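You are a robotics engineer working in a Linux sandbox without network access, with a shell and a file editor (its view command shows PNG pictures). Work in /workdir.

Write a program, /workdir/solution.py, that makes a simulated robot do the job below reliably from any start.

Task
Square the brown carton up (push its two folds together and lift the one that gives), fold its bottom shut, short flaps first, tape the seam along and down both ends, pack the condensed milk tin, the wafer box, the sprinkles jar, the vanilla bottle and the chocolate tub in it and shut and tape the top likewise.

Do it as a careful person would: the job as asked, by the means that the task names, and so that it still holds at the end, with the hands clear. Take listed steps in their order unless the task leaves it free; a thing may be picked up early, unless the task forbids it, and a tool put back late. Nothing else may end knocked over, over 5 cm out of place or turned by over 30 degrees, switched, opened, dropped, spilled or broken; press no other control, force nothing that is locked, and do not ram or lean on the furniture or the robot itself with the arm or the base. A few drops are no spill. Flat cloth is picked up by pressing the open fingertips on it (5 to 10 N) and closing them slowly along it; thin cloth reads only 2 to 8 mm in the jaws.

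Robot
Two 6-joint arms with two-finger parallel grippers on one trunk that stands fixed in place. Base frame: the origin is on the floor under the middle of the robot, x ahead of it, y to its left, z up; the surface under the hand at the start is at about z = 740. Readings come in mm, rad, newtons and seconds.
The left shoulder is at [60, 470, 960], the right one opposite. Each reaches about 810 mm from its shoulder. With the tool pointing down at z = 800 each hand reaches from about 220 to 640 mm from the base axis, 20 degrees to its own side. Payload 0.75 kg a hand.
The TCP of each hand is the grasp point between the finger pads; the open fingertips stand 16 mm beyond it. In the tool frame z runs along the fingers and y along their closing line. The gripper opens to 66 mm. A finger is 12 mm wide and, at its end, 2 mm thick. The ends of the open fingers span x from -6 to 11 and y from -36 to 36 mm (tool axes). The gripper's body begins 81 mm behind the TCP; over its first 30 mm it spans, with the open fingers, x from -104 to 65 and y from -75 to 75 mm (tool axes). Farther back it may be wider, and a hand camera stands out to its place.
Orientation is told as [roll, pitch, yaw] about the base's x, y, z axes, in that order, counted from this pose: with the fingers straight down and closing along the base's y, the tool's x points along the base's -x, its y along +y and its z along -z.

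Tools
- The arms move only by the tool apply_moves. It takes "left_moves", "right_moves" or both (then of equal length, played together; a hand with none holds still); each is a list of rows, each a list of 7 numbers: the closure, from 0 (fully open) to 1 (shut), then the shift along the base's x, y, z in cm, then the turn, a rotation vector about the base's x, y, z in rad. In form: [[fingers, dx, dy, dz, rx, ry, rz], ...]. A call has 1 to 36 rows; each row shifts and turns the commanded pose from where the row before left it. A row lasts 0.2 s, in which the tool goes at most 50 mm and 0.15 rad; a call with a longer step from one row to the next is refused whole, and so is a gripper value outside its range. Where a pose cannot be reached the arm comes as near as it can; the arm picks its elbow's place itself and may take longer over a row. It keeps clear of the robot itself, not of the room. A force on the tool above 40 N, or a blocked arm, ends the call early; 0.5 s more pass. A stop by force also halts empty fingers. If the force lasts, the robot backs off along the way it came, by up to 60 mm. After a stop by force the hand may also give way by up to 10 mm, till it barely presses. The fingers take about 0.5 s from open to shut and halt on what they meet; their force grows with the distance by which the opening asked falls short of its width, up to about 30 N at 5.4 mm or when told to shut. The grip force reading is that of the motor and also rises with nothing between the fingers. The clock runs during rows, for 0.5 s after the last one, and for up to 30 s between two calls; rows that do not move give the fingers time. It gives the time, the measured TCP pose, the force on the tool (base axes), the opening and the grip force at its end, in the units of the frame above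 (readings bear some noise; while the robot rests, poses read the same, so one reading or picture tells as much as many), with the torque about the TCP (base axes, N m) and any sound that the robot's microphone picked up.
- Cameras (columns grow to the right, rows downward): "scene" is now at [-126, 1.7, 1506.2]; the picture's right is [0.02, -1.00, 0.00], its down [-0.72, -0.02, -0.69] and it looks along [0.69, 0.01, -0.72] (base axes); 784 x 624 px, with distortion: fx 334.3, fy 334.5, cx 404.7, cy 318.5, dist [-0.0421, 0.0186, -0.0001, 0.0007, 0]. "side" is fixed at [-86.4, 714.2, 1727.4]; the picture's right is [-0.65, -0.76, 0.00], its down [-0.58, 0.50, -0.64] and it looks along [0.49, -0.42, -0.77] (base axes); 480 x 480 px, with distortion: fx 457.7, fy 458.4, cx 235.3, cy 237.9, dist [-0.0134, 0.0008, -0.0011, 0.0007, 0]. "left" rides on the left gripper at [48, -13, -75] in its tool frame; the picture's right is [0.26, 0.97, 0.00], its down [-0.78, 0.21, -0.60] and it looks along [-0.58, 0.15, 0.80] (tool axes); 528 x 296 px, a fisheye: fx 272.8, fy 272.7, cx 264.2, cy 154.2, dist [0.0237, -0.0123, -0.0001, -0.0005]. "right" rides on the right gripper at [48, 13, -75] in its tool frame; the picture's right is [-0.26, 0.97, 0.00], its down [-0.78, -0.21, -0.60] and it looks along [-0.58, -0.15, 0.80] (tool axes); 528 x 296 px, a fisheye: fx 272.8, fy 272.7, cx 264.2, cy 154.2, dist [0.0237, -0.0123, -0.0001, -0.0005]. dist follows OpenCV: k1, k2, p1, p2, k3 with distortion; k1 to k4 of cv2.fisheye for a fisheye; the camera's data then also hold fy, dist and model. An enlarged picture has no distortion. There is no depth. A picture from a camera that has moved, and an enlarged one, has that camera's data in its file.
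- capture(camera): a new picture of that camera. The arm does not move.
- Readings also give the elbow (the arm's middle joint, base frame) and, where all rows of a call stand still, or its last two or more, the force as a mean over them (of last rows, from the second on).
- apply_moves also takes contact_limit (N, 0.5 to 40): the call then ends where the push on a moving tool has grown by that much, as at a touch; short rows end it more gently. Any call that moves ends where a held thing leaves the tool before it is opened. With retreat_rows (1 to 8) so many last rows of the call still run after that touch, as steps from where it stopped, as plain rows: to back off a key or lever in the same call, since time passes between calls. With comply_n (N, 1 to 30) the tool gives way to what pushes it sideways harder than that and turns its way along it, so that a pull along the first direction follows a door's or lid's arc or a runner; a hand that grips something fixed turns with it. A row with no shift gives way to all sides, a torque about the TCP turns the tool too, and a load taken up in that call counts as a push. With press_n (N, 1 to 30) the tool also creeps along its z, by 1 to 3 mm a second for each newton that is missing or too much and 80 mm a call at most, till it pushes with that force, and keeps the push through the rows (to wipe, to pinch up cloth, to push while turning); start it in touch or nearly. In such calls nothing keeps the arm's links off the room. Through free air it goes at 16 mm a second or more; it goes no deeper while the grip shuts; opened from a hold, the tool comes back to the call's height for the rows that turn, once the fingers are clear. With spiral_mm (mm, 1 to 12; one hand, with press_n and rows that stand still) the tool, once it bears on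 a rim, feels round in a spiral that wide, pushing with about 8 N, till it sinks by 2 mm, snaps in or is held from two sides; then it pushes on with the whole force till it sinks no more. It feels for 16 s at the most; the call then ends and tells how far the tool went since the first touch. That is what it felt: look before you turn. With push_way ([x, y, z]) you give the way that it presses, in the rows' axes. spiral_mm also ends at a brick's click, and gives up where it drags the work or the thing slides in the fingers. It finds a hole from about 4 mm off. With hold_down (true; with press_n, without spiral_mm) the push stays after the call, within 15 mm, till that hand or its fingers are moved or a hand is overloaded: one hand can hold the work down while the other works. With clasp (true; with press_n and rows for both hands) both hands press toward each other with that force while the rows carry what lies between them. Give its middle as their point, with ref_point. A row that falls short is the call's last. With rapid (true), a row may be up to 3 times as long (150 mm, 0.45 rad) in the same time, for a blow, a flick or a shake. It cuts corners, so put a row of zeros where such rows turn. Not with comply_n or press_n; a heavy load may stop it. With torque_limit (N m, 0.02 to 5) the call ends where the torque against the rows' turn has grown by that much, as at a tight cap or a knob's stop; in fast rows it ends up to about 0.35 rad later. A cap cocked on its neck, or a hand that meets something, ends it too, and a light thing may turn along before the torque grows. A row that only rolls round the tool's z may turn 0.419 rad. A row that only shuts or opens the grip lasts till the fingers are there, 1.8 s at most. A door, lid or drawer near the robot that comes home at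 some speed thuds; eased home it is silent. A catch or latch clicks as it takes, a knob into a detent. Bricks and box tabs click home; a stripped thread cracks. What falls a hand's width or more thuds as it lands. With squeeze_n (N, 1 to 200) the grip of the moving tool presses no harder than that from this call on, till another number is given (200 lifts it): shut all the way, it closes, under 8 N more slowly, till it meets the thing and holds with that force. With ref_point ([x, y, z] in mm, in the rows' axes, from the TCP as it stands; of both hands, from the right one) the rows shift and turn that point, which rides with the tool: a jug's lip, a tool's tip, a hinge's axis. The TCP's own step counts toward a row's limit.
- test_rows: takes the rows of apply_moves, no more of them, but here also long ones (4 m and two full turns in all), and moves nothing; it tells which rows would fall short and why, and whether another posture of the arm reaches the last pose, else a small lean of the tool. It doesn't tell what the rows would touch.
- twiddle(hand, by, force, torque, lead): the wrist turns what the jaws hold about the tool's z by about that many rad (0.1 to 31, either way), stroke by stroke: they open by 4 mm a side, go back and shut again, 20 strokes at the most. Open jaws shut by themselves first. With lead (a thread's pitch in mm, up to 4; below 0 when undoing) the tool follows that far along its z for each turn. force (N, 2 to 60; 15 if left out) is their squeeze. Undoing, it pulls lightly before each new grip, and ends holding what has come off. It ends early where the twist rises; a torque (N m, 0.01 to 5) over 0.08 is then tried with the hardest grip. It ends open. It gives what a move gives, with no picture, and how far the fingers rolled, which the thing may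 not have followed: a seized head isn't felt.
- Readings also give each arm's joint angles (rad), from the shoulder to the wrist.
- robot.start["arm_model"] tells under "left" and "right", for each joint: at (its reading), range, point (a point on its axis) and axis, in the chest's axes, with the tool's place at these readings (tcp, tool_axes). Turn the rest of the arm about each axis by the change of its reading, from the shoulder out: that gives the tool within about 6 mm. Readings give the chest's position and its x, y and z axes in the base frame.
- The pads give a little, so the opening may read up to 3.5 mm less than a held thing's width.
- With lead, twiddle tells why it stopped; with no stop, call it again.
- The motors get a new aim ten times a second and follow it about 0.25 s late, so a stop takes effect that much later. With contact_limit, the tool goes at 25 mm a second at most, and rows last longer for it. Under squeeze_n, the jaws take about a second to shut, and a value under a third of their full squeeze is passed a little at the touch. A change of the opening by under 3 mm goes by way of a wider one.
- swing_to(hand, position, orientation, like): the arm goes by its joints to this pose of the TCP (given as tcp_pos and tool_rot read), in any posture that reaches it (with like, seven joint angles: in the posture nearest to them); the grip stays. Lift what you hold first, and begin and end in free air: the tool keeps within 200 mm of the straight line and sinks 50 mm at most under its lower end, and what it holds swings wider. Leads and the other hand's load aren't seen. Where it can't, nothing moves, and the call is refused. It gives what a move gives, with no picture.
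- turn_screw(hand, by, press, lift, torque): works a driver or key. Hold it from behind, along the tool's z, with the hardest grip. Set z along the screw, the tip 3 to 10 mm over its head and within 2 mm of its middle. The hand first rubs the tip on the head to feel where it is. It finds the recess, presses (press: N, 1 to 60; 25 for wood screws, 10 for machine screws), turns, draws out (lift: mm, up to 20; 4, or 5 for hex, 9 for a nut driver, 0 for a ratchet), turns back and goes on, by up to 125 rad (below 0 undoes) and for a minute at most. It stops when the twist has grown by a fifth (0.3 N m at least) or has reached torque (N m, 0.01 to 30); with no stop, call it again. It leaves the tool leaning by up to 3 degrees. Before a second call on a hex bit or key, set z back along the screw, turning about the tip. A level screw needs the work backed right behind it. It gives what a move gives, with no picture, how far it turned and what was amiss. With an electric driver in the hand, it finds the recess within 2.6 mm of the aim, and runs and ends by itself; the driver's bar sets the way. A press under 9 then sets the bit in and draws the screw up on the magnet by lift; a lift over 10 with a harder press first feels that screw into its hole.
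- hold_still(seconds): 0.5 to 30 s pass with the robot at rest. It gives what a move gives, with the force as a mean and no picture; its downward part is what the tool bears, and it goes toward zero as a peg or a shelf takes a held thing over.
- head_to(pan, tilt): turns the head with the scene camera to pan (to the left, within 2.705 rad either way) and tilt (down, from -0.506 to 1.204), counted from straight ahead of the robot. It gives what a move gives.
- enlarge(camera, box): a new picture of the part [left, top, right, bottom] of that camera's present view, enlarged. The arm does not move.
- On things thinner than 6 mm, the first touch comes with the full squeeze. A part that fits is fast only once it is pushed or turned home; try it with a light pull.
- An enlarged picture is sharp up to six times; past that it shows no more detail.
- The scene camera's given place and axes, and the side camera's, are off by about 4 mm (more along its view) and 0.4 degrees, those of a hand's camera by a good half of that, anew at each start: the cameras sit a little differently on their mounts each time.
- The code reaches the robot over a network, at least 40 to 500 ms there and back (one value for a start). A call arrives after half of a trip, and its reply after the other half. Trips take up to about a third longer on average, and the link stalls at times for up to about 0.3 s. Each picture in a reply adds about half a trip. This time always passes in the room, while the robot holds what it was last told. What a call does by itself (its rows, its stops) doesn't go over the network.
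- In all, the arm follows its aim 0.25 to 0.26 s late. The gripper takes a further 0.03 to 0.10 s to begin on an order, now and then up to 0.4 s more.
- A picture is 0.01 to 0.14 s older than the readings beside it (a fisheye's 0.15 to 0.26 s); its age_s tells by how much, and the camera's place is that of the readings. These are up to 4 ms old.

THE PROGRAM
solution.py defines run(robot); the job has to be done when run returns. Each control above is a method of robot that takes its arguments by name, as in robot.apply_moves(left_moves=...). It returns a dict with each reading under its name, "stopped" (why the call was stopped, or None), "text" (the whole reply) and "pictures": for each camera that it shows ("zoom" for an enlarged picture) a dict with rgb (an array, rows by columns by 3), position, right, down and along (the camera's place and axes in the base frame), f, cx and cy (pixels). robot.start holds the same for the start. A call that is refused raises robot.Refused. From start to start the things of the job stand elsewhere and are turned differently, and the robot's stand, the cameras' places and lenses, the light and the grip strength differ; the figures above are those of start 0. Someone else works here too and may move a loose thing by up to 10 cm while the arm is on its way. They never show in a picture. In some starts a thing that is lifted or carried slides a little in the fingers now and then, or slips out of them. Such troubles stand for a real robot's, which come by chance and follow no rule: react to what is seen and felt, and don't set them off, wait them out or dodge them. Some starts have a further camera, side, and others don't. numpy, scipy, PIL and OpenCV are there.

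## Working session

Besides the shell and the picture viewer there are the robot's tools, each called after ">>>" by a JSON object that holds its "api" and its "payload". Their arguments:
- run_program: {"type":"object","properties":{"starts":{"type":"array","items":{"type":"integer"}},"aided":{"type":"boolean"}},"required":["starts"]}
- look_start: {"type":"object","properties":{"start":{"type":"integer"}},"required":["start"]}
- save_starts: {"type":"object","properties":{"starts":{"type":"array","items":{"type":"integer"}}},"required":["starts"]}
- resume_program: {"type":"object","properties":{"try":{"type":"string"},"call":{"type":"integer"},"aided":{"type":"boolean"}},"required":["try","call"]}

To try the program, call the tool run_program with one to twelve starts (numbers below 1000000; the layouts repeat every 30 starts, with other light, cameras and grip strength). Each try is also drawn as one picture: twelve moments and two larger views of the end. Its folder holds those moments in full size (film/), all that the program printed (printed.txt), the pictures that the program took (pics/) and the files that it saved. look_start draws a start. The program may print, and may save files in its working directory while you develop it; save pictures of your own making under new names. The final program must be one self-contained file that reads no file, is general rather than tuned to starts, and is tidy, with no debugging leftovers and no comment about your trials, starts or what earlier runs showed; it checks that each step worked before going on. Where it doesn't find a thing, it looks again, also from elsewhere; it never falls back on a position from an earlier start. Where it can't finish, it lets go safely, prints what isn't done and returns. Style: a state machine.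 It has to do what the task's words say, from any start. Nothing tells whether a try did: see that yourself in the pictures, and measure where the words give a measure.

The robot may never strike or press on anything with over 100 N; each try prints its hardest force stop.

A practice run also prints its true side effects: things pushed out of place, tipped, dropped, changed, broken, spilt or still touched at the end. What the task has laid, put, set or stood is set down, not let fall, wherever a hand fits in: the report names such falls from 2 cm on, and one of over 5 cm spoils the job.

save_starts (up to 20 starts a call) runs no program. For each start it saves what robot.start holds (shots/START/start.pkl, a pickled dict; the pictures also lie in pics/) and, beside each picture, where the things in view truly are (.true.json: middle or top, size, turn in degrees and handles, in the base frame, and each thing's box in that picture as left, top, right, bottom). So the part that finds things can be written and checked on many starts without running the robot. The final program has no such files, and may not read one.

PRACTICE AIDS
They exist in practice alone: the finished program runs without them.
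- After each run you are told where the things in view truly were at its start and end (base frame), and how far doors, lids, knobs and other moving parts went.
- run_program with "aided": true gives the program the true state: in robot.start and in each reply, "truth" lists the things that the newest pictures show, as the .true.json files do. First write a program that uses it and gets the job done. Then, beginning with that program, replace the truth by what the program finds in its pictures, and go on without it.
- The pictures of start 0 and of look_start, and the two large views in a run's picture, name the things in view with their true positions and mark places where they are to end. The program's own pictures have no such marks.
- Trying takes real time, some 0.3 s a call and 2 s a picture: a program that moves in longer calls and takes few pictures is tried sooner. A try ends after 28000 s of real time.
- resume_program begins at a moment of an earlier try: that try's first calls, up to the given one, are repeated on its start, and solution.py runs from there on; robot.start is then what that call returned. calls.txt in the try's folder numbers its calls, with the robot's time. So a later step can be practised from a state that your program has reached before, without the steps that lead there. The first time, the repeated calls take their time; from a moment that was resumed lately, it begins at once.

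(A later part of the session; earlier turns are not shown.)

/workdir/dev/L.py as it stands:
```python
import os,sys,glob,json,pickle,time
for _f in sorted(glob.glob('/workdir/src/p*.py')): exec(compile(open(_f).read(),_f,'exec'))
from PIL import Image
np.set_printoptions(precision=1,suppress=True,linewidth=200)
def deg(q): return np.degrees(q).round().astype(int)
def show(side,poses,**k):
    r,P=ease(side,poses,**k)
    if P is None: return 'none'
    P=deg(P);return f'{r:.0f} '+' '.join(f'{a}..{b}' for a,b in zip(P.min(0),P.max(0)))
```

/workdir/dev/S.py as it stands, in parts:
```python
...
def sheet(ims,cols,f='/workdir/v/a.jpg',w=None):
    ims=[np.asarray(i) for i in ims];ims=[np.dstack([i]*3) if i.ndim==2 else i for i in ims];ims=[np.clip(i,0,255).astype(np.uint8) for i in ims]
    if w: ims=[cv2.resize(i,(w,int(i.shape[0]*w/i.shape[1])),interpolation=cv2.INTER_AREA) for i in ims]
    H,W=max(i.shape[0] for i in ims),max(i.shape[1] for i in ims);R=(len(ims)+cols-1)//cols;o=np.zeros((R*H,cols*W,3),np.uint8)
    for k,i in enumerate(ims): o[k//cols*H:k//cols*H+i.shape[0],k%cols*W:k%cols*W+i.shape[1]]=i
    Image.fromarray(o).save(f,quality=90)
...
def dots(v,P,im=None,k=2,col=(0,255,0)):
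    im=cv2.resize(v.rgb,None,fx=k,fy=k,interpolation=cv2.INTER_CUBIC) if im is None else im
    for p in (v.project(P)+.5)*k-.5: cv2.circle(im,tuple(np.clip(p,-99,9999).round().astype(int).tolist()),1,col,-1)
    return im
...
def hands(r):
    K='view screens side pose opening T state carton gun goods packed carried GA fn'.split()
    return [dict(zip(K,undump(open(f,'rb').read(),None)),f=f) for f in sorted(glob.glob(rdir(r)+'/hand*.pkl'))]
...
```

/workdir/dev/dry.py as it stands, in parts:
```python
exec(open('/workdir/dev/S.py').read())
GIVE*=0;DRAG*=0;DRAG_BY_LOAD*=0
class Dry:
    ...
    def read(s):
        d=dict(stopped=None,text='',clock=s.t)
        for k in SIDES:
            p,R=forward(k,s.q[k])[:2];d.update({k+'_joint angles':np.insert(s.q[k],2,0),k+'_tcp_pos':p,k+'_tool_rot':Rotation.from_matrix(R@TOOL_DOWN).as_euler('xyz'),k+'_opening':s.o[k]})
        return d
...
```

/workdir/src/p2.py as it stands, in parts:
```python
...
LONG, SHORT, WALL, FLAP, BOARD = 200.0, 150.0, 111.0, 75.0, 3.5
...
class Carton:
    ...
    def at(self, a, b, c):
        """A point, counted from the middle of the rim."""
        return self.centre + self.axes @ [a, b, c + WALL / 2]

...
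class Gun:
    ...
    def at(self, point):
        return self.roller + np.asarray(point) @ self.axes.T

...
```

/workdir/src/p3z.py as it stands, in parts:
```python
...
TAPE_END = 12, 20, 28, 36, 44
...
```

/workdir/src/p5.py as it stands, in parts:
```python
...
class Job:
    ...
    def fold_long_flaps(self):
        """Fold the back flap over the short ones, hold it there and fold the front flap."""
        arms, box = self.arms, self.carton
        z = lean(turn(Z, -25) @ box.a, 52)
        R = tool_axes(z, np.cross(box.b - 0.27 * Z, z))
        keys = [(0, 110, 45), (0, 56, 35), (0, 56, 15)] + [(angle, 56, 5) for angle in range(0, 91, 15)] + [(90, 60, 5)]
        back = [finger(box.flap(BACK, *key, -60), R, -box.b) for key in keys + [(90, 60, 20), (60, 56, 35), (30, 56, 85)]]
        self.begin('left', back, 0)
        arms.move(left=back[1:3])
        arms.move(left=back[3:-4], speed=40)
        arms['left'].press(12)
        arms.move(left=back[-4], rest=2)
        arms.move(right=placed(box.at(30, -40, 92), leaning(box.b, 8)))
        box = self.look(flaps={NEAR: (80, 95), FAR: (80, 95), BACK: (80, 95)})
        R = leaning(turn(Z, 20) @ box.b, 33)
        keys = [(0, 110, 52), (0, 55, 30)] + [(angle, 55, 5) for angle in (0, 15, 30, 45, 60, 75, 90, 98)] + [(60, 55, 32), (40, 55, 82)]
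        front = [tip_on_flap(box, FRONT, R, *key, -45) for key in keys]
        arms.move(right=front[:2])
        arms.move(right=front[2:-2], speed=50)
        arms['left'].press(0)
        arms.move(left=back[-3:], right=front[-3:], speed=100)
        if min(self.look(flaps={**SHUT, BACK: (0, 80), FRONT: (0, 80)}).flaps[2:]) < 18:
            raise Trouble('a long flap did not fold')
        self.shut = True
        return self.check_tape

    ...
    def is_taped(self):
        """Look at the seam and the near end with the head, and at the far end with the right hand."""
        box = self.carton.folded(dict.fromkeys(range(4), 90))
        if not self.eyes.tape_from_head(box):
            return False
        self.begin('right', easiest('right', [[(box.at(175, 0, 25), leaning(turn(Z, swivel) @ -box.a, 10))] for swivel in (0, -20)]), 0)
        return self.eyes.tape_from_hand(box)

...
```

```bash
cd /workdir && cat src/p3b.py dev/S.py dev/wrap.py; ls tries 2>/dev/null | tail -3; ls | head -30
```

```text
# ---------------------------------------------------------------- finding things

def lines(ends, spacing):
    """Points along straight lines, and their directions."""
    found = []
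    for a, b in np.array(ends, float):
        n = max(int(norm(b - a) / spacing), 1)
        found += [(a + (k + 0.5) / n * (b - a), unit(b - a)) for k in range(n)]
    return np.array(found)


def arc(centre, radius, span=180, spacing=7):
    """Points along a level circle, so far to both sides of the x axis, and their directions."""
    n = int(np.radians(2 * span) * radius / spacing)
    angles = (np.arange(n) + 0.5) / n * 2 * span - span
    return np.stack([centre + radius * heading(angles), heading(angles + 90)], 1)


def ring(points):
    return list(zip(points, np.roll(points, 1, 0)))


def drum(centre, radius, half, eye):
    """The edges that an eye sees of a cylinder along the z axis."""
    ray = eye - centre
    span, R = np.degrees(np.arccos(min(radius / norm(ray * LEVEL), 0.9))), turn(Z, bearing(ray))
    rims = [arc(s * half * Z, radius, 180 if s * ray[2] > half else span, 4) for s in (1, -1)]
    sides = lines([(radius * heading(s * span) - half * Z, radius * heading(s * span) + half * Z) for s in (1, -1)], 4)
    return np.vstack(rims + [sides]) @ R.T + [centre, 0 * Z]


class Sight:
    """A view prepared for finding things: its colours, its edges, and what may stand in the way."""

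    def __init__(self, view, screens):
        self.view, self.screens = view, screens
        logs = np.log(blur(view.rgb.astype(np.float32), 1.3 if view.angles is None else 0.8) + 10)
        light, red, yellow = logs.mean(-1), logs[..., 0] - logs[..., 1], logs[..., 1] - logs[..., 2]
        wooden = (red > 0.05) & (red < 0.4) & (yellow > 0.15) & (yellow < 0.55)
        wooden |= not wooden.any()
        self.tones, self.warmth = np.dstack([light - np.median(light[wooden]), red, yellow]), np.percentile((red + yellow)[wooden], 80)
        features = np.dstack([light, 3 * (red - 0.6 * yellow), yellow]) * np.float32(60)
        dx, dy = (cv2.Sobel(features, -1, *order, scale=1 / 8) for order in ((1, 0), (0, 1)))
        xx, yy, xy = (dx * dx).sum(-1), (dy * dy).sum(-1), (dx * dy).sum(-1)
        energy = xx + yy + 1e-6
        crest = (energy / cv2.dilate(energy, np.ones((3, 3), np.uint8))) ** 2
        self.edges = np.dstack([yy - xx, -2 * xy]) * (crest / (energy + 2.5 * np.median(energy) + 0.1))[..., None]
        self.blurred, self.masks = {}, {}

    def shows(self, P, more=()):
        pixels = self.view.project(P)
        seen = ((pixels > 2) & (pixels < self.view.size - 3)).all(-1)
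        for screen in (*more, *self.screens):
            seen[seen] = ~screen.hides(self.view.place, P[seen])
        return seen

    def colour(self, name):
        """Which pixels have a colour; None stands for any."""
        if name not in self.masks:
            self.masks = {name: np.float32(self.colours()[name] if name else np.ones(self.view.size[::-1]))}
        return self.masks[name]

    def colours(self):
        light, red, yellow = np.moveaxis(self.tones, -1, 0)
        glaring = self.view.rgb[..., 0] > 243
        return {'silver': (light > -0.5) & (abs(red - 0.01) < 0.1) & (abs(yellow - 0.05) < 0.15),
                'black': (light < (-0.35 if self.view.angles is None else 0.4)) & (abs(red - 0.02) < 0.13) & (abs(yellow - 0.03) < 0.17),
                'blue': (red < -0.15) & (yellow < -0.08),
                'green': (red < -0.15) & (yellow > 0.1),
                'lime': (light > -0.5) & (red < 0.04) & (yellow > 0.2),
                'wood': (light > -0.8) & (red < 0.45) & (yellow > 0.12) & (yellow < 0.58)
                & ((red > 0.05 + 0.25 * yellow) & (red + yellow > 0.52 * self.warmth) | glaring),
                'pink': (red > 0.22) & (yellow < 0.03),
                'yellow': (light > -0.35) & (yellow - red > 0.33) & (red > -0.08)}

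    def agreement(self, pixels, ways, sigma):
        """How well the picture's edges, blurred over so many pixels, run along given directions at given pixels."""
        level = int(np.clip(np.round(2 * np.log2(sigma)), 0, 7))
        if level not in self.blurred:
            self.blurred[level] = np.int16(blur(self.edges, 2 ** (level / 2)) * np.float32(1000 * np.hypot(1, 2 ** (level / 2))))
        field, (u, v) = self.view.read(self.blurred[level], pixels) / 1000, np.moveaxis(unit(ways + 1e-9), -1, 0)
        return np.clip(field[..., 0] * (u * u - v * v) + field[..., 1] * 2 * u * v, -0.2, 1.1)

    def match(self, shape, poses, reach):
        """How well the edges of a shape, which may be off by a reach, are seen at each of some poses (x, y, yaw) on the table."""
        places = poses * LEVEL + TABLE * Z
        return self.match_in_space(shape, places, turn(Z, poses[:, 2]), reach * self.view.scale(places.mean(0) + shape[:, 0].mean(0)))

    def match_in_space(self, shape, places, axes, sigma):
        if len(places) > 500:
            return np.concatenate([self.match_in_space(shape, places[k:k + 500], axes[k:k + 500], sigma) for k in range(0, len(places), 500)])
        R = np.swapaxes(axes, 1, 2)
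        P = places[:, None] + shape[:, 0] @ R
        pixels = self.view.project(P)
        ways = self.view.project(P + shape[:, 1] @ R) - pixels
        weights = norm(ways) + 1e-6
        return (self.agreement(pixels, ways, sigma) * weights).sum(1) / weights.sum(1)


def grid(*axes):
    return np.stack(np.meshgrid(*axes, indexing='ij'), -1).reshape(-1, len(axes)).astype(float)


def climb(rate, pose, step, twist):
    """The best pose nearby and its rating, sought in ever finer steps; twist is the turn that goes with a shift of 1 mm."""
    steps = grid(range(-2, 3), range(-2, 3), range(-2, 3) if twist else [0]) * [1, 1, twist]
    while True:
        ratings = rate(pose + step * steps, step)
        pose, step = pose + step * steps[ratings.argmax()], step / 2
        if step < 0.3:
            return ratings.max(), pose


def peaks(poses, ratings, number, apart):
    """The best poses that lie apart from each other."""
    found, ratings = [], ratings.copy()
    while len(found) < number and ratings.max() > 0:
        found.append(poses[ratings.argmax()])
        ratings[norm((poses - found[-1]) * LEVEL) < apart] = 0
    return found


def tinted(sights, colour, points, poses):
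    """For poses of a thing: the share of some of its points that are seen in a colour, and how much of them each sight shows."""
    P = (poses * LEVEL + TABLE * Z)[:, None] + points @ np.swapaxes(turn(Z, poses[:, 2]), 1, 2)
    seen = np.array([sight.shows(P[:, 0]) for sight in sights]) * [[1.0 + (sight.view.angles is None)] for sight in sights]
    shares = [sight.view.sample(sight.colour(colour), P)[0].mean(1) for sight in sights]
    return (shares * seen).sum(0) / (seen.sum(0) + 0.3), seen


def good_shape(kind):
    """The edges of a good; a round one faces the camera with its x axis."""
    top, (lid, thick) = kind.height * Z, kind.lid
    if not kind.radius:
        feet = np.array([[1, 1, 0], [1, -1, 0], [-1, -1, 0], [-1, 1, 0]]) * [*kind.half, 0]
        return np.vstack([lines(ring(feet + top), 6), lines(list(zip(feet, feet + top)), 16)])
    shoulder = top - (thick + 2.5 * (kind.radius - lid)) * Z
    sides = [(s * lid * Y + top, s * lid * Y + top - thick * Z) for s in (1, -1)] + [(s * kind.radius * Y, s * kind.radius * Y + shoulder) for s in (1, -1)]
    return np.vstack([arc(top, lid, spacing=4), arc(top - thick * Z, lid, 70), arc(0 * Z, kind.radius, 60, 12), lines(sides, 10)])


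def find_upright(sights, kind, spots):
    """The best rating and pose of a standing thing among some spots of the table."""
    shape, star = good_shape(kind), np.vstack([0 * X, heading(np.arange(0, 360, 60))])
    top, beside = kind.height * Z + 0.7 * kind.lid[0] * star, kind.height * Z + (kind.lid[0] + 16) * star
    best = 0.0, 0 * Z
    for spot in peaks(spots, tinted(sights, kind.colour, top, spots)[0] - 0.8 * tinted(sights, kind.colour, beside, spots)[0] - 0.1, 8, 18):
        seen = tinted(sights, kind.colour, top, spot[None])[1][:, 0]

        def rate(poses, reach):
            total = 0
            for sight, weight in zip(sights, seen):
                if weight:
                    facing = np.column_stack([poses[:, :2], bearing((sight.view.place - poses).T)])
                    total += weight * sight.match(shape, facing if kind.radius else poses, reach)
            return total / seen.sum()

        span = np.arange(-12, 13, 2 if kind.radius else 3)
        poses = spot + grid(span, span, [0] if kind.radius else range(0, 180, 9))
        ratings = rate(poses, 1.3 if kind.radius else 2.5) * tinted(sights, kind.colour, top, poses)[0]
        for start in peaks(poses, ratings - 0.6 * ratings.max(), 3, 6):
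            rating, pose = climb(rate, start, 1.3, 0 if kind.radius else 2)
            rating *= tinted(sights, kind.colour, top, pose[None])[0][0]
            if rating > best[0]:
                best = rating, pose
    return best


def find_good(sights, name, spots, floor=TABLE):
    """The best rating and place of a standing good. At a single spot its edges alone count, as its lid may glare."""
    kind = GOODS[name]
    rating, pose = find_upright(sights, kind._replace(height=kind.height + floor - TABLE, colour=kind.colour if len(spots) > 1 else None), spots)
    return rating, Good.standing(name, *pose, floor)


def find_fallen(sights, name, spots, floor=TABLE):
    """The best rating and place of a good that lies on its side."""
    kind, found = GOODS[name], []
    if not kind.radius:
        for (wide, high), roll in ((kind.half, 90), (kind.half[::-1], 0)):
            rating, pose = find_upright(sights, kind._replace(half=(kind.height / 2, wide), height=2 * high + floor - TABLE, lid=(wide, 0)), spots)
            found.append((rating, Good(name, [*pose[:2], floor + high], turn(Z, pose[2]) @ turn(Y, 90) @ turn(Z, roll))))
        return max(found, key=lambda choice: choice[0])
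    (lid, thick), top, middle = kind.lid, kind.height / 2, (kind.radius + floor - TABLE) * Z
    neck = thick + 2.5 * (kind.radius - lid)
    marks = middle + (top - thick / 2) * X + lid * np.array([lean(Y, 180 + angle) for angle in (-25, 0, 25)])

    def rate(poses, reach):
        share, seen = tinted(sights, kind.colour, marks, poses)
        axes, total = turn(Z, poses[:, 2].mean()) @ turn(Y, 90), 0
        for sight, weight in zip(sights, seen):
            eye = (sight.view.place - poses.mean(0) * LEVEL - TABLE * Z - middle) @ axes
            shape = np.vstack([drum(-neck / 2 * Z, kind.radius, top - neck / 2, eye), drum((top - thick / 2) * Z, lid, thick / 2, eye)])
            if weight.any():
                total = total + weight * sight.match(shape[::2] @ turn(Y, -90) + [middle, 0 * Z], poses, reach)
        return (0.6 + 0.4 * share) * total / (seen.sum(0) + 0.3)

    rounds = [spots + yaw * Z for yaw in range(0, 360, 12)]
    for pose in peaks(np.vstack(rounds), np.concatenate([rate(poses, 3) for poses in rounds]) + 1, 6, 6):
        found += [climb(rate, pose + yaw * Z, 2, 2) for yaw in (0, 180)]
    rating, pose = max(found, key=lambda choice: choice[0])
    return rating, Good(name, [*pose[:2], floor + kind.radius], turn(Z, pose[2]) @ turn(Y, 90))


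def find_marked(sights, colour, marks, shape, yaws):
    """The best rating and pose of a thing whose origin and some more marks show in a colour."""
    spots, best = grid(range(220, 720, 6), range(-700, 200, 6), [0]), (0.0, None)
    for spot in peaks(spots, tinted(sights, colour, marks, spots)[0] - 0.25, 90, 30):
        sight = max(sights, key=lambda sight: sight.shows(spot + TABLE * Z + 150 * heading(np.arange(0, 360, 10))).sum())
        poses = spot + grid(range(-15, 16, 5), range(-15, 16, 5), yaws)
        found = climb(lambda poses, reach: sight.match(shape, poses, reach), poses[sight.match(shape, poses, 4).argmax()], 2.5, 0.4)
        best = max(best, found, key=lambda choice: choice[0])
    return best


def gun_shape():
    """The edges of the lying tape gun, counted from the middle of its roll."""
    hub, tail = 54 * Z, [((-295, 25, z), (-295, 43, z)) for z in (15, 44)]
    handle = np.array([((-288, y, z), (-172, y, z)) for y, z in ((24, 44), (45, 17))] + tail) - Gun.ROLL
    return np.vstack([arc(hub, Gun.ROLL_RADIUS), arc(hub, 38), arc(56 * Z - Gun.ROLL, 12, spacing=4), lines(handle, 7)])


def find_gun(sights):
    rating, pose = find_marked(sights, 'green', 54 * Z + 26 * heading(np.arange(0, 360, 45)), gun_shape(), range(-60, 61, 3))
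    return rating, rating and Gun.by_roll(pose)


def fit_held_gun(sights, p, R):
    """How the gun sits in the hand that stands at a pose: the rating, and the roller's place in tool axes with the angle of the hold."""
    def poses(slips):
        axes = R @ Gun.hold(48).T @ Rotation.from_rotvec(slips[:, 3:] / [70, 190, 190]).as_matrix()
        return p + np.einsum('nij,nj->ni', axes, slips[:, :3] - Gun.HANDLE), axes

    def rate(slips, reach):
        (places, axes), total = poses(slips), 0
        for sight in sights:
            eye = (sight.view.place - places.mean(0)) @ axes.mean(0)
            for shape in (drum(0 * Z, 12.5, 25, eye), drum(Gun.ROLL, Gun.ROLL_RADIUS, 24.5, eye)):
                total += sight.match_in_space(shape, places, axes, reach * sight.view.scale(places.mean(0))) / (2 * len(sights))
        return total

    slips = grid(range(-20, 21, 4), [0], [0], [0], range(-60, 61, 4), range(-28, 29, 4))
    steps = grid(*[(-1, 0, 1)] * 6)
    steps[:, 4:] += steps[:, [2, 1]] * [1, -1]
    for reach in (4, 3, 3, 2, 2, 1, 1, 0.5):
        ratings = rate(slips, reach)
        best = slips[ratings.argmax()]
        slips = best + 0.7 * reach * steps
    place = poses(best[None])[0]
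    return ratings.max(), ((place[0] - p) @ R, 48 + np.degrees(best[4] / 190))


def find_flat_carton(sights):
    """Finds the flat carton by the avocado printed on it and by its outline."""
    logo = 85 * X
    outer = [[-102, -130, 7], [50, -130, 12], [251, -130, 12], [251, 130, 12], [50, 130, 12], [-102, 130, 7]]
    shape = lines(ring(outer - logo) + [([50, 58 * s, 12] - logo, [50, 130 * s, 12] - logo) for s in (1, -1)], 10)
    rating, pose = find_marked(sights, 'lime', 12 * Z + 13 * heading(np.arange(0, 360, 45)), shape, range(-150, -29, 2))
    return rating, rating and Carton.lying(*(pose + turn(Z, pose[2]) @ (SHORT / 2 * X - logo))[:2], pose[2])


def board_edges(carton):
    """Points along the edges of all boards of a carton, their directions, and the number of each one's board."""
    square = np.array([[1, 1, 1], [-1, 1, 1], [-1, -1, 1], [1, -1, 1]]) * [9, 5, 1]
    local = lines(ring(square) + ring(square * [1, 1, -1]), 1) / [[9, 5, 1], [1, 1, 1]]
    boards = carton.solids()
    edges = [np.stack([board.centre + local[:, 0] * board.half @ board.axes.T, local[:, 1] @ board.axes.T], 1) for board in boards]
    return np.vstack(edges), np.repeat(range(len(boards)), len(local)), boards


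def fit_carton(sights, carton, reach, corners, play):
< truncated lines 274-307 >
...(warmth[-8] + warmth[8] - warmth[-45] - warmth[45]) / 2
    print('   tape seen', '%.2f' % more.min(), (100 * more[-5:]).astype(int), sight.shows(line).mean().round(2))  #D
    return bool((more > 0.2).all())


def large(mask, area):
    """The parts of a mask that are larger than an area."""
    labels = ndimage.label(mask, np.ones((3, 3)))[0]
    return mask & (np.bincount(labels.ravel()) > area)[labels]


class Room:
    """How high everything else on the table stands. Space is free where a camera sees the bare table through it.

    What stands at the back, where no camera looks from behind, is taken to be tall and to lean back like a leaflet."""

    CELL, LOW = 6.0, np.array([190.0, -720.0, TABLE + 3])

    def __init__(self, sights, flat, known):
        cells = np.moveaxis(np.indices((99, 214, 21)), 0, -1) * self.CELL + self.LOW
        bare, covered = np.zeros((2, *cells.shape[:3]), np.float32)
        for sight in sights:
            sight.blurred.clear()
            votes = self.votes(sight, flat, known)
            votes = np.array([sight.view.sample(votes, row)[0] for row in cells])
            bare += votes[..., 0]
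            covered += votes[..., 1]
        vacant = np.min([solid.distance(cells[..., 3, :]) for solid in known], 0) < 8
        footprint = ndimage.binary_fill_holes(ndimage.binary_closing((covered[..., 1] > 0.5 + 1.5 * bare[..., 1]) & ~vacant, iterations=2))
        footprint = large(ndimage.binary_opening(footprint & ~vacant, iterations=2), 40)
        taken = (bare < 0.5 + 0.1 * covered) & (covered > 0.5)
        standing = np.logical_and.accumulate(taken | (cells[..., 2] < TABLE + 36), -1) & footprint[..., None]
        overhang = taken & (covered > 3.5) & (ndimage.binary_dilation(footprint, iterations=2) & ~vacant)[..., None]
        self.height = self.CELL * ((standing | overhang) * np.arange(1, 22)).max(-1)
        self.height[footprint & np.roll(footprint, 5, 0) & (cells[..., 0, 0] > 660)] = 330
        labels = ndimage.label(footprint)[0]
        behind = footprint & ~np.isin(labels, labels[:55])
        self.height = np.where(ndimage.binary_dilation(behind, iterations=2), np.minimum(2.1 * self.CELL * np.cumsum(behind, 0), 330), self.height)
        edge = np.flatnonzero(np.r_[True, (bare[1:17, :, 0] < 0.5).mean(1) > 0.4])[-1] + 1
        footprint[:edge], self.height[:edge + 3] = True, 0
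        self.elbow_room = self.CELL * (ndimage.distance_transform_edt(~footprint) - 0.5)
        self.field = self.CELL * (ndimage.distance_transform_edt(self.CELL * np.arange(70) >= self.height[..., None]).astype(np.float32) - 0.5)

    @staticmethod
    def votes(sight, flat, known):
        """For each pixel: whether it shows the bare table, and whether it shows something unknown."""
        def full(mask):
            return cv2.resize(mask.astype(np.uint8), light.shape[::-1], interpolation=cv2.INTER_NEAREST) > 0

        view, light = sight.view, np.ascontiguousarray(sight.tones[..., 0])
        ground = view.on_level(2 * np.indices(view.size // 2).T + 0.5, TABLE)
        rough = cv2.morphologyEx(light, cv2.MORPH_GRADIENT, np.ones((5, 5), np.uint8)) > 0.13
        bare = large((sight.colour('wood') > 0) & ~ndimage.binary_dilation(rough, iterations=2), 60) | full(flat.hides(view.place, ground))
        counts = full(sight.shows(ground, known))
        if view.angles is not None:
            counts &= ~ndimage.binary_dilation(light < -1.0, iterations=6)
        return np.dstack([counts & bare, counts & ~bare & full(ground[..., 0] > 225)]).astype(np.float32)

    def distance(self, P):
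        return ndimage.map_coordinates(self.field, np.moveaxis((P - self.LOW) / self.CELL, -1, 0), order=1, mode='nearest')

    def bare_around(self, P):
        """How far around some points the table is bare."""
        return ndimage.map_coordinates(self.elbow_room, ((np.atleast_2d(P) - self.LOW) / self.CELL).T[:2], order=1)

    def solids(self):
        return [self]
exec(open('/workdir/dev/L.py').read())
exec(open('/workdir/dev/wrap.py').read().split('_sv=Eyes')[0])
def mv(d):
    v=View.__new__(View);v.__dict__.update(d);return v
SS=(1,2,4,8,9,13,15,18,19,21,23,29)
def load(s):
    D=pickle.load(open(f'/workdir/runs/064_start{s}/survey.pkl','rb'))
    D['native']=mv(D['native']);D['scene']=[mv(d) for d in D['scene']];D['wrist']=[(a,q,mv(d)) for a,q,d in D['wrist']];return D
def sheet(ims,cols,f='/workdir/v/a.jpg',w=None):
    ims=[np.asarray(i) for i in ims];ims=[np.dstack([i]*3) if i.ndim==2 else i for i in ims];ims=[np.clip(i,0,255).astype(np.uint8) for i in ims]
    if w: ims=[cv2.resize(i,(w,int(i.shape[0]*w/i.shape[1])),interpolation=cv2.INTER_AREA) for i in ims]
    H,W=max(i.shape[0] for i in ims),max(i.shape[1] for i in ims);R=(len(ims)+cols-1)//cols;o=np.zeros((R*H,cols*W,3),np.uint8)
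    for k,i in enumerate(ims): o[k//cols*H:k//cols*H+i.shape[0],k%cols*W:k%cols*W+i.shape[1]]=i
    Image.fromarray(o).save(f,quality=90)
def loadc(s):
    D=load(s);m,o,se,sh=pickle.load(open(f'/workdir/v/cal{s}.pkl','rb'))
    R=D['native'].axes;SEAT.update(se)
    D['scene']=[v.carried((D['native'].place,R),(D['native'].moved(m['scene']).place,D['native'].moved(m['scene']).axes)) for v in D['scene']]
    D['wrist']=[(a,q+o[a],v.moved(m[a]).carried(forward(a,q,NOMINAL),forward(a,q+o[a]))) for a,q,v in D['wrist']]
    return D
def sights(D):
    rest=[body(s,postures(s,REST[s],TOOL_DOWN)[0]) for s in SIDES]
    return [Sight(v,rest+TRUNK[:1]) for v in D['scene']],[Sight(v,[fingers(a,q,66)]) for a,q,v in D['wrist']]
def fingers(side,q,opening):
    p,R=forward(side,q)[:2];l=hand_balls(side,opening)[len(PALM)+1:];return Balls(p+l[:,:3]@R.T,l[:,3])
def dots(v,P,im=None,k=2,col=(0,255,0)):
    im=cv2.resize(v.rgb,None,fx=k,fy=k,interpolation=cv2.INTER_CUBIC) if im is None else im
    for p in (v.project(P)+.5)*k-.5: cv2.circle(im,tuple(np.clip(p,-99,9999).round().astype(int).tolist()),1,col,-1)
    return im
def cdots(S,c,im=None,k=2,col=(0,0,255)):
    e,_,b=board_edges(c);return dots(S.view,e[S.shows(e[:,0],b),0],im,k,col)

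def rdir(a):
    a=str(a).split('_');return glob.glob(f'/workdir/runs/{int(a[0]):03d}_'+(f'start{a[1]}' if a[1:] else '*'))[0]
def mark(r,k):
    J,name,se,GA[:]=undump(open(sorted(glob.glob(rdir(r)+'/m[0-9]*.pkl'))[k],'rb').read(),None);SEAT.update(se);return J
def looks(r): return [undump(open(f,'rb').read(),None) for f in sorted(glob.glob(rdir(r)+'/look*.pkl'))]
def hands(r):
    K='view screens side pose opening T state carton gun goods packed carried GA fn'.split()
    return [dict(zip(K,undump(open(f,'rb').read(),None)),f=f) for f in sorted(glob.glob(rdir(r)+'/hand*.pkl'))]
def pic(f):
    d=json.load(open(f.rsplit('.',1)[0]+'.json'));d['rgb']=np.array(Image.open(f).convert('RGB'));return View(d)
def strips(d):
    fs=sorted(glob.glob(d+'/pics/*zoom*.[pj][np]g'))[:4];SEAT.update(dict.fromkeys(SIDES,NOMINAL))
    rest=[body(s,postures(s,REST[s],TOOL_DOWN)[0]) for s in SIDES]
    return [Sight(pic(f),rest+TRUNK[:1]) for f in fs] if len(fs)==4 else None


# ======== dev wrapper
import json,pickle,time,base64,traceback,io,os
from PIL import Image
np.set_printoptions(precision=1,suppress=True,linewidth=200)
TB=[];TR={};NS=[0];RESUME=None;STOP=();SNAP=();START=None;VERB=();CUR=['']
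def truth(r):
    T={t['name'].replace('brown carton ',''):t for t in r.get('truth') or []};TR.update(T);return T
def true_carton(T,e):
    up=e.far_flaps>45;W=['left','right','front','back'] if up else ['left','right','back','front'];end=['top','bottom'] if up else ['bottom','top']
    names=[w+' wall' if w!='front' else 'brown carton' for w in W]+[f'{w} {x} flap' for x in end for w in W]
    fl=[T[n]['now'] if n in T else a for n,a in zip(names[4:8],e.flaps)]
    th=T['left wall']['now'] if 'left wall' in T else 180-T['back wall']['now'] if 'back wall' in T else T['right wall']['now'] if 'right wall' in T else None
    th=e.corner if th is None else 180-th if up else th
    mk=lambda x:Carton(e.centre+x[:3],rotation(x[3:]/100)@e.axes,th,fl,e.far_flaps)
    f=least_squares(lambda x:np.concatenate([s.centre-T[n]['centre'] for s,n in zip(mk(x).solids(),names) if n in T]+[x*.01]),np.zeros(6),loss='soft_l1')
    c=mk(f.x);c.tilt=np.degrees(norm(f.x[3:5]/100));return c
def true_good(T,n):
    t=T[n];g=Good(n,t['centre'],turn(Z,t.get('yaw',0)));g.tilt=t['tilt'];return g
def true_gun(T):
    g=T['green tape gun'];return Gun(*(np.array(g['centre'])-turn(Z,g['yaw'])@[-141.5,50.5,0])[:2],g['yaw'])
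def cs(c): return f"C{I(c.centre)} y{c.yaw:.0f} th{c.corner:.0f} f{I(c.flaps)}"+(f" t{c.tilt:.0f}" if getattr(c,'tilt',0)>2 else '')
def snap(J,tag,at=None,size=200):
    at=J.carton.centre if at is None else np.array(at,float)
    Image.fromarray(J.eyes.zoom(corners(at-[size,size,50],at+[size,size,120])).rgb).save(f'a{NS[0]:02d}_{tag}.jpg',quality=90);NS[0]+=1
class _P(pickle.Pickler):
    def persistent_id(s,o):
        if o is s.robot: return 'robot'
        if isinstance(o,type) and globals().get(o.__name__) is o and o.__module__==Job.__module__: return o.__name__
class _U(pickle.Unpickler):
    def persistent_load(s,n): return s.robot if n=='robot' else globals()[n]
def dump(o,robot,f):
    with open(f,'wb') as h: p=_P(h,2);p.robot=robot;p.dump(o)
def undump(b,robot):
    u=_U(io.BytesIO(b));u.robot=robot;return u.load()
GA=[np.zeros(3),0.];FIX=False;NL=[0]
Room.__getstate__=lambda s:dict(height=s.height.astype(np.float16),elbow_room=s.elbow_room.astype(np.float16))
def _rs(s,d):
    s.height,s.elbow_room=d['height'].astype(float),d['elbow_room'].astype(float);s.field=s.CELL*(ndimage.distance_transform_edt(s.CELL*np.arange(70)>=s.height[...,None]).astype(np.float32)-.5)
Room.__setstate__=_rs
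def mine(p): return turn(Z,GA[1])@p+GA[0]
def I(v): return '['+' '.join(str(int(round(x))) for x in v)+']'
_sv=Eyes.survey
def _survey(E,shots):
    r=_sv(E,shots)
    if all(n in TR for n in GOODS):
        P=[(true_good(TR,n).centre,g.centre) for n,g in r[2].items()]+[(true_gun(TR).at(Gun.ROLL),r[1].at(Gun.ROLL))]*3*('green tape gun' in TR)
        x=least_squares(lambda x:np.concatenate([(turn(Z,x[2])@a-b)[:2]+x[:2] for a,b in P]+[[x[2]]]),np.zeros(3),loss='cauchy').x;GA[:]=x*LEVEL,x[2]
        print('   survey miss',I([norm(mine(a)-b) for a,b in P[:6]]))
    return r
Eyes.survey=_survey
_fc=fit_carton
def fit_carton(S,e,reach,corners,play):
    r,c=_fc(S,e,reach,corners,play);T=truth(CUR[1].arms.last);t=None
    if 'brown carton' in T or 'back wall' in T:
        t0=true_carton(T,c);t=Carton(c.centre,c.axes,t0.corner,t0.flaps,e.far_flaps).moved([*mine(t0.centre)[:2],t0.yaw+GA[1]])
        if e.c[2]<.5: t.centre[2]=Carton.lying(0,0,0,t.corner).centre[2]
        d=np.r_[c.pose-t.pose,c.corner-t.corner];df=(c.flaps-t.flaps)*(np.array(play)>0);df[:2]*=t.flaps[2]<30;bad=norm(d[:2])>5 or abs(d[2])>3 or abs(d[3])>4 or abs(df).max()>9 or r<.15
        if bad or CUR[0] in VERB: print(f'   look{NL[0]}',f'{r:.2f}',I(d),I(df),'!'*int(bad))
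    dump(([(s.view,s.screens) for s in S],e,reach,list(corners),play,t,t and t0,CUR[0]),None if 0 else CUR[1].arms.robot,f'look{NL[0]:02d}.pkl');NL[0]+=1
    return (1,t) if t and bad and FIX else (r,c)
def log(*a): print(*a,file=open('log.txt','a'))
_hs=Eyes.hand_sight
def _hs2(E,side,*a):
    s=_hs(E,side,*a)
    if CUR[0] not in('survey','search'):
        J=CUR[1];dump((s.view,s.screens,side,E.arms.pose(side),E.arms.opening(side),dict(TR),CUR[0],J.carton,J.gun,J.goods,J.packed,J.carried,GA,sys._getframe(2).f_code.co_name),E.robot,f'hand{NH[0]:02d}.pkl');NH[0]+=1
    return s
Eyes.hand_sight=_hs2;NH=[0];import sys
_ah=Eyes.at_hand
def _at(E,side,g,*a):
    s=_ah(E,side,g,*a);T=truth(E.arms.last)
    if g.name in TR and (not s or norm(s.centre-mine(TR[g.name]['centre']))>3): print('   at_hand',NH[0]-1,s and I(s.centre-mine(TR[g.name]['centre'])),I(g.centre-mine(TR[g.name]['centre'])))
    return s
Eyes.at_hand=_at
def things(J,T):
    o=[];A=J.arms
    for n in GOODS:
        g={**J.goods,**J.packed}.get(n)
        if n in T and g:
            c=mine(T[n]['centre']);side=[s for s in SIDES if A[s].held]
            if J.carried and J.carried[0].name==n and side:
                p,R=A.pose(side[0]);o.append(f"{n.split()[-1]}@{I((c-p)@R+J.carried[1].point@J.carried[1].axes)}t{T[n]['tilt']:.0f}")
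            elif norm(c-g.centre)>4 or T[n]['tilt']>4: o.append(f"{n.split()[-1]}{I(c-g.centre)}t{T[n]['tilt']:.0f}")
    g=T.get('green tape gun')
    if g and J.gun:
        if A['right'].held and not J.carried:
            p,R=A.pose('right');o.append('gun@'+I(Gun.hold(52)@((mine(g['centre'])-p)@R)+Gun.HANDLE-[-141.5,50.5,0]))
        elif norm(mine(g['centre'])-J.gun.at([-141.5,50.5,0]))>6: o.append('gun'+I(mine(g['centre'])-J.gun.at([-141.5,50.5,0]))+f"t{g['tilt']:.0f}")
    return o
_play=Arms.play
def _lp(A,frames,*a,**k):
    try: _play(A,frames,*a,**k)
    finally:
        T=truth(A.last);J=CUR[1]
        if J.carton:
            s=cs(true_carton(T,J.carton)) if T and CUR[0] not in('make_room',) else ''
            log(f"{A.last['clock']:.0f}",CUR[0],*[f"{x[0]}:e{I(A.pose(x)[0]-A.goal(x)[0])} o{A.opening(x):.0f}" for x in frames[0]],s,*things(J,T),*[l[l.index('heard')+6:][:40] for l in A.last['text'].split('\n') if 'heard' in l and 'rip' not in l])
Arms.play=_lp
def run(robot):
    if RESUME:
        import zlib
        J,name,se,GA[:]=undump(zlib.decompress(base64.b64decode(RESUME)),robot);SEAT.update(se);J.arms.last=robot.start;state=getattr(J,START or name)
    else: J=Job(robot);state=J.survey
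    CUR[1:]=[J];truth(robot.start);n=0;seen={};bad=0
    try:
        while state:
            name=CUR[0]=state.__name__;last=J.arms.last;t=last['clock'];seen[name]=seen.get(name,0)+1
            J.arms.last=None;dump((J,name,SEAT,GA),robot,f'm{n:02d}_{name}_{t:.1f}.pkl');J.arms.last=last
            if (name in STOP and n) or seen[name]>(18 if name=='pack' else 9 if name in('make_room','slide','spread') else 5): break
            t0=time.process_time()
            try: state=state()
            except Trouble as e:
                bad+=1
                TB.append(str(e))
                if bad>7 or TB.count(str(e))>2: raise
                print('   TROUBLE',name,str(e)[:100],*things(J,truth(J.arms.last)));snap(J,'trouble');state=J.recover
            T=truth(J.arms.last)
            print(n,name,f"t{J.arms.last['clock']:.0f}",cs(true_carton(T,J.carton)) if T and name not in('make_room','take_gun','pack') else '',*things(J,T));n+=1
            if name in SNAP: snap(J,name)
    except Exception:
        print('FAIL',CUR[0],traceback.format_exc()[-330:]);snap(J,'fail')
    print(' '*2500)

_an=Eyes.anywhere;NG=[0]
def _an2(E,name,shots,carton,others):
    v=E.strips();sc=carton.solids()+others
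    dump(([(s.view,s.screens) for s in [E.head_sight(x,sc) for x in v]+[E.hand_sight(*x,sc) for x in shots]],name,carton,others,dict(TR),GA),E.robot,f'any{NG[0]:02d}.pkl');NG[0]+=1
    return _an(E,name,shots,carton,others)
Eyes.anywhere=_an2
dev
pics
runs
shots
solution.py
src
start0
v
```

```bash
cd /workdir && sed -n 272,310p src/p3b.py; cat > /tmp/a.py <<'E'
exec(open('/workdir/dev/S.py').read())
ims=[]
for r in ('72_5','72_10','72_12','72_23','72_3'):
    for h in hands(r):
        if h['fn']=='tape_from_hand' or h['state']=='check_tape':
            c=h['carton'];v=h['view']
            im=dots(v,np.array([c.at(LONG/2+BOARD,0,-k) for k in TAPE_END]),k=1)
            cv2.putText(im,r,(5,20),0,.7,(255,0,0),2)
            ims.append(im)
print(len(ims));sheet(ims,3)
E
python3 /tmp/a.py
```

```text
def fit_carton(sights, carton, reach, corners, play):
    """The rating and the carton that suits the pictures best: within a reach, with one of some corners, each flap within its play."""
    def shapes(carton, boards):
        edges, numbers, solids = board_edges(carton)
        edges = edges[np.isin(numbers, boards)]
        local = (edges - [carton.centre * LEVEL + TABLE * Z, 0 * Z]) @ turn(Z, carton.yaw)
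        return [local[sight.shows(edges[:, 0], solids)] for sight in sights]

    def rate(found, poses, reach):
        return sum((len(shape) * (sight.match(shape, poses, reach) - 0.08) for sight, shape in zip(sights, found) if len(shape)), np.zeros(len(poses)))

    def shifted(carton, boards, reach):
        found, step = shapes(carton, boards), min(reach / 2, 4) if reach < 50 else 6
        span = np.arange(-reach, reach + 1, step)
        poses = carton.pose + grid(span, span, span[abs(span) < 8 * step] / 2)
        rating, pose = climb(lambda poses, reach: rate(found, poses, reach), poses[rate([shape[::3] for shape in found], poses, step).argmax()], step / 2, 0.5)
        return rating, carton.moved(pose)

    def bent(carton, k, angles, reach):
        choices = [carton.folded({k: angle}) for angle in angles]
        return max(choices, key=lambda one: rate(shapes(one, [4 + k]), one.pose[None], reach)[0] - 0.05 * abs(one.flaps[k] - carton.flaps[k]))

    sure = [k for k in range(12) if not 4 <= k < 8 or play[k - 4] < 12]
    carton = max((shifted(carton.sheared(corner), sure, reach) for corner in corners), key=lambda choice: choice[0])[1]
    for k in np.flatnonzero(play):
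        carton = bent(carton, k, carton.flaps[k] + np.arange(-play[k], play[k] + 1, 2.5), 1.5)
    corners = [corner for corner in carton.corner + np.arange(-3, 3.1, 1.5) if min(corners) <= corner <= max(corners)]
    rating, carton = max((shifted(carton.sheared(corner), range(12), 3) for corner in corners), key=lambda choice: choice[0])
    return 0.08 + rating / max(sum(map(len, shapes(carton, range(12)))), 1), carton


def shows_tape(sight, line, across):
    """Tells whether, all along a line, the colour is warmer than that of the bare board to its sides."""
    warmth = {b: sight.view.sample(sight.tones, line + b * across)[0][:, 1:].sum(1) for b in (-45, -8, 8, 45)}
    more = (warmth[-8] + warmth[8] - warmth[-45] - warmth[45]) / 2
    print('   tape seen', '%.2f' % more.min(), (100 * more[-5:]).astype(int), sight.shows(line).mean().round(2))  #D
    return bool((more > 0.2).all())

10
```

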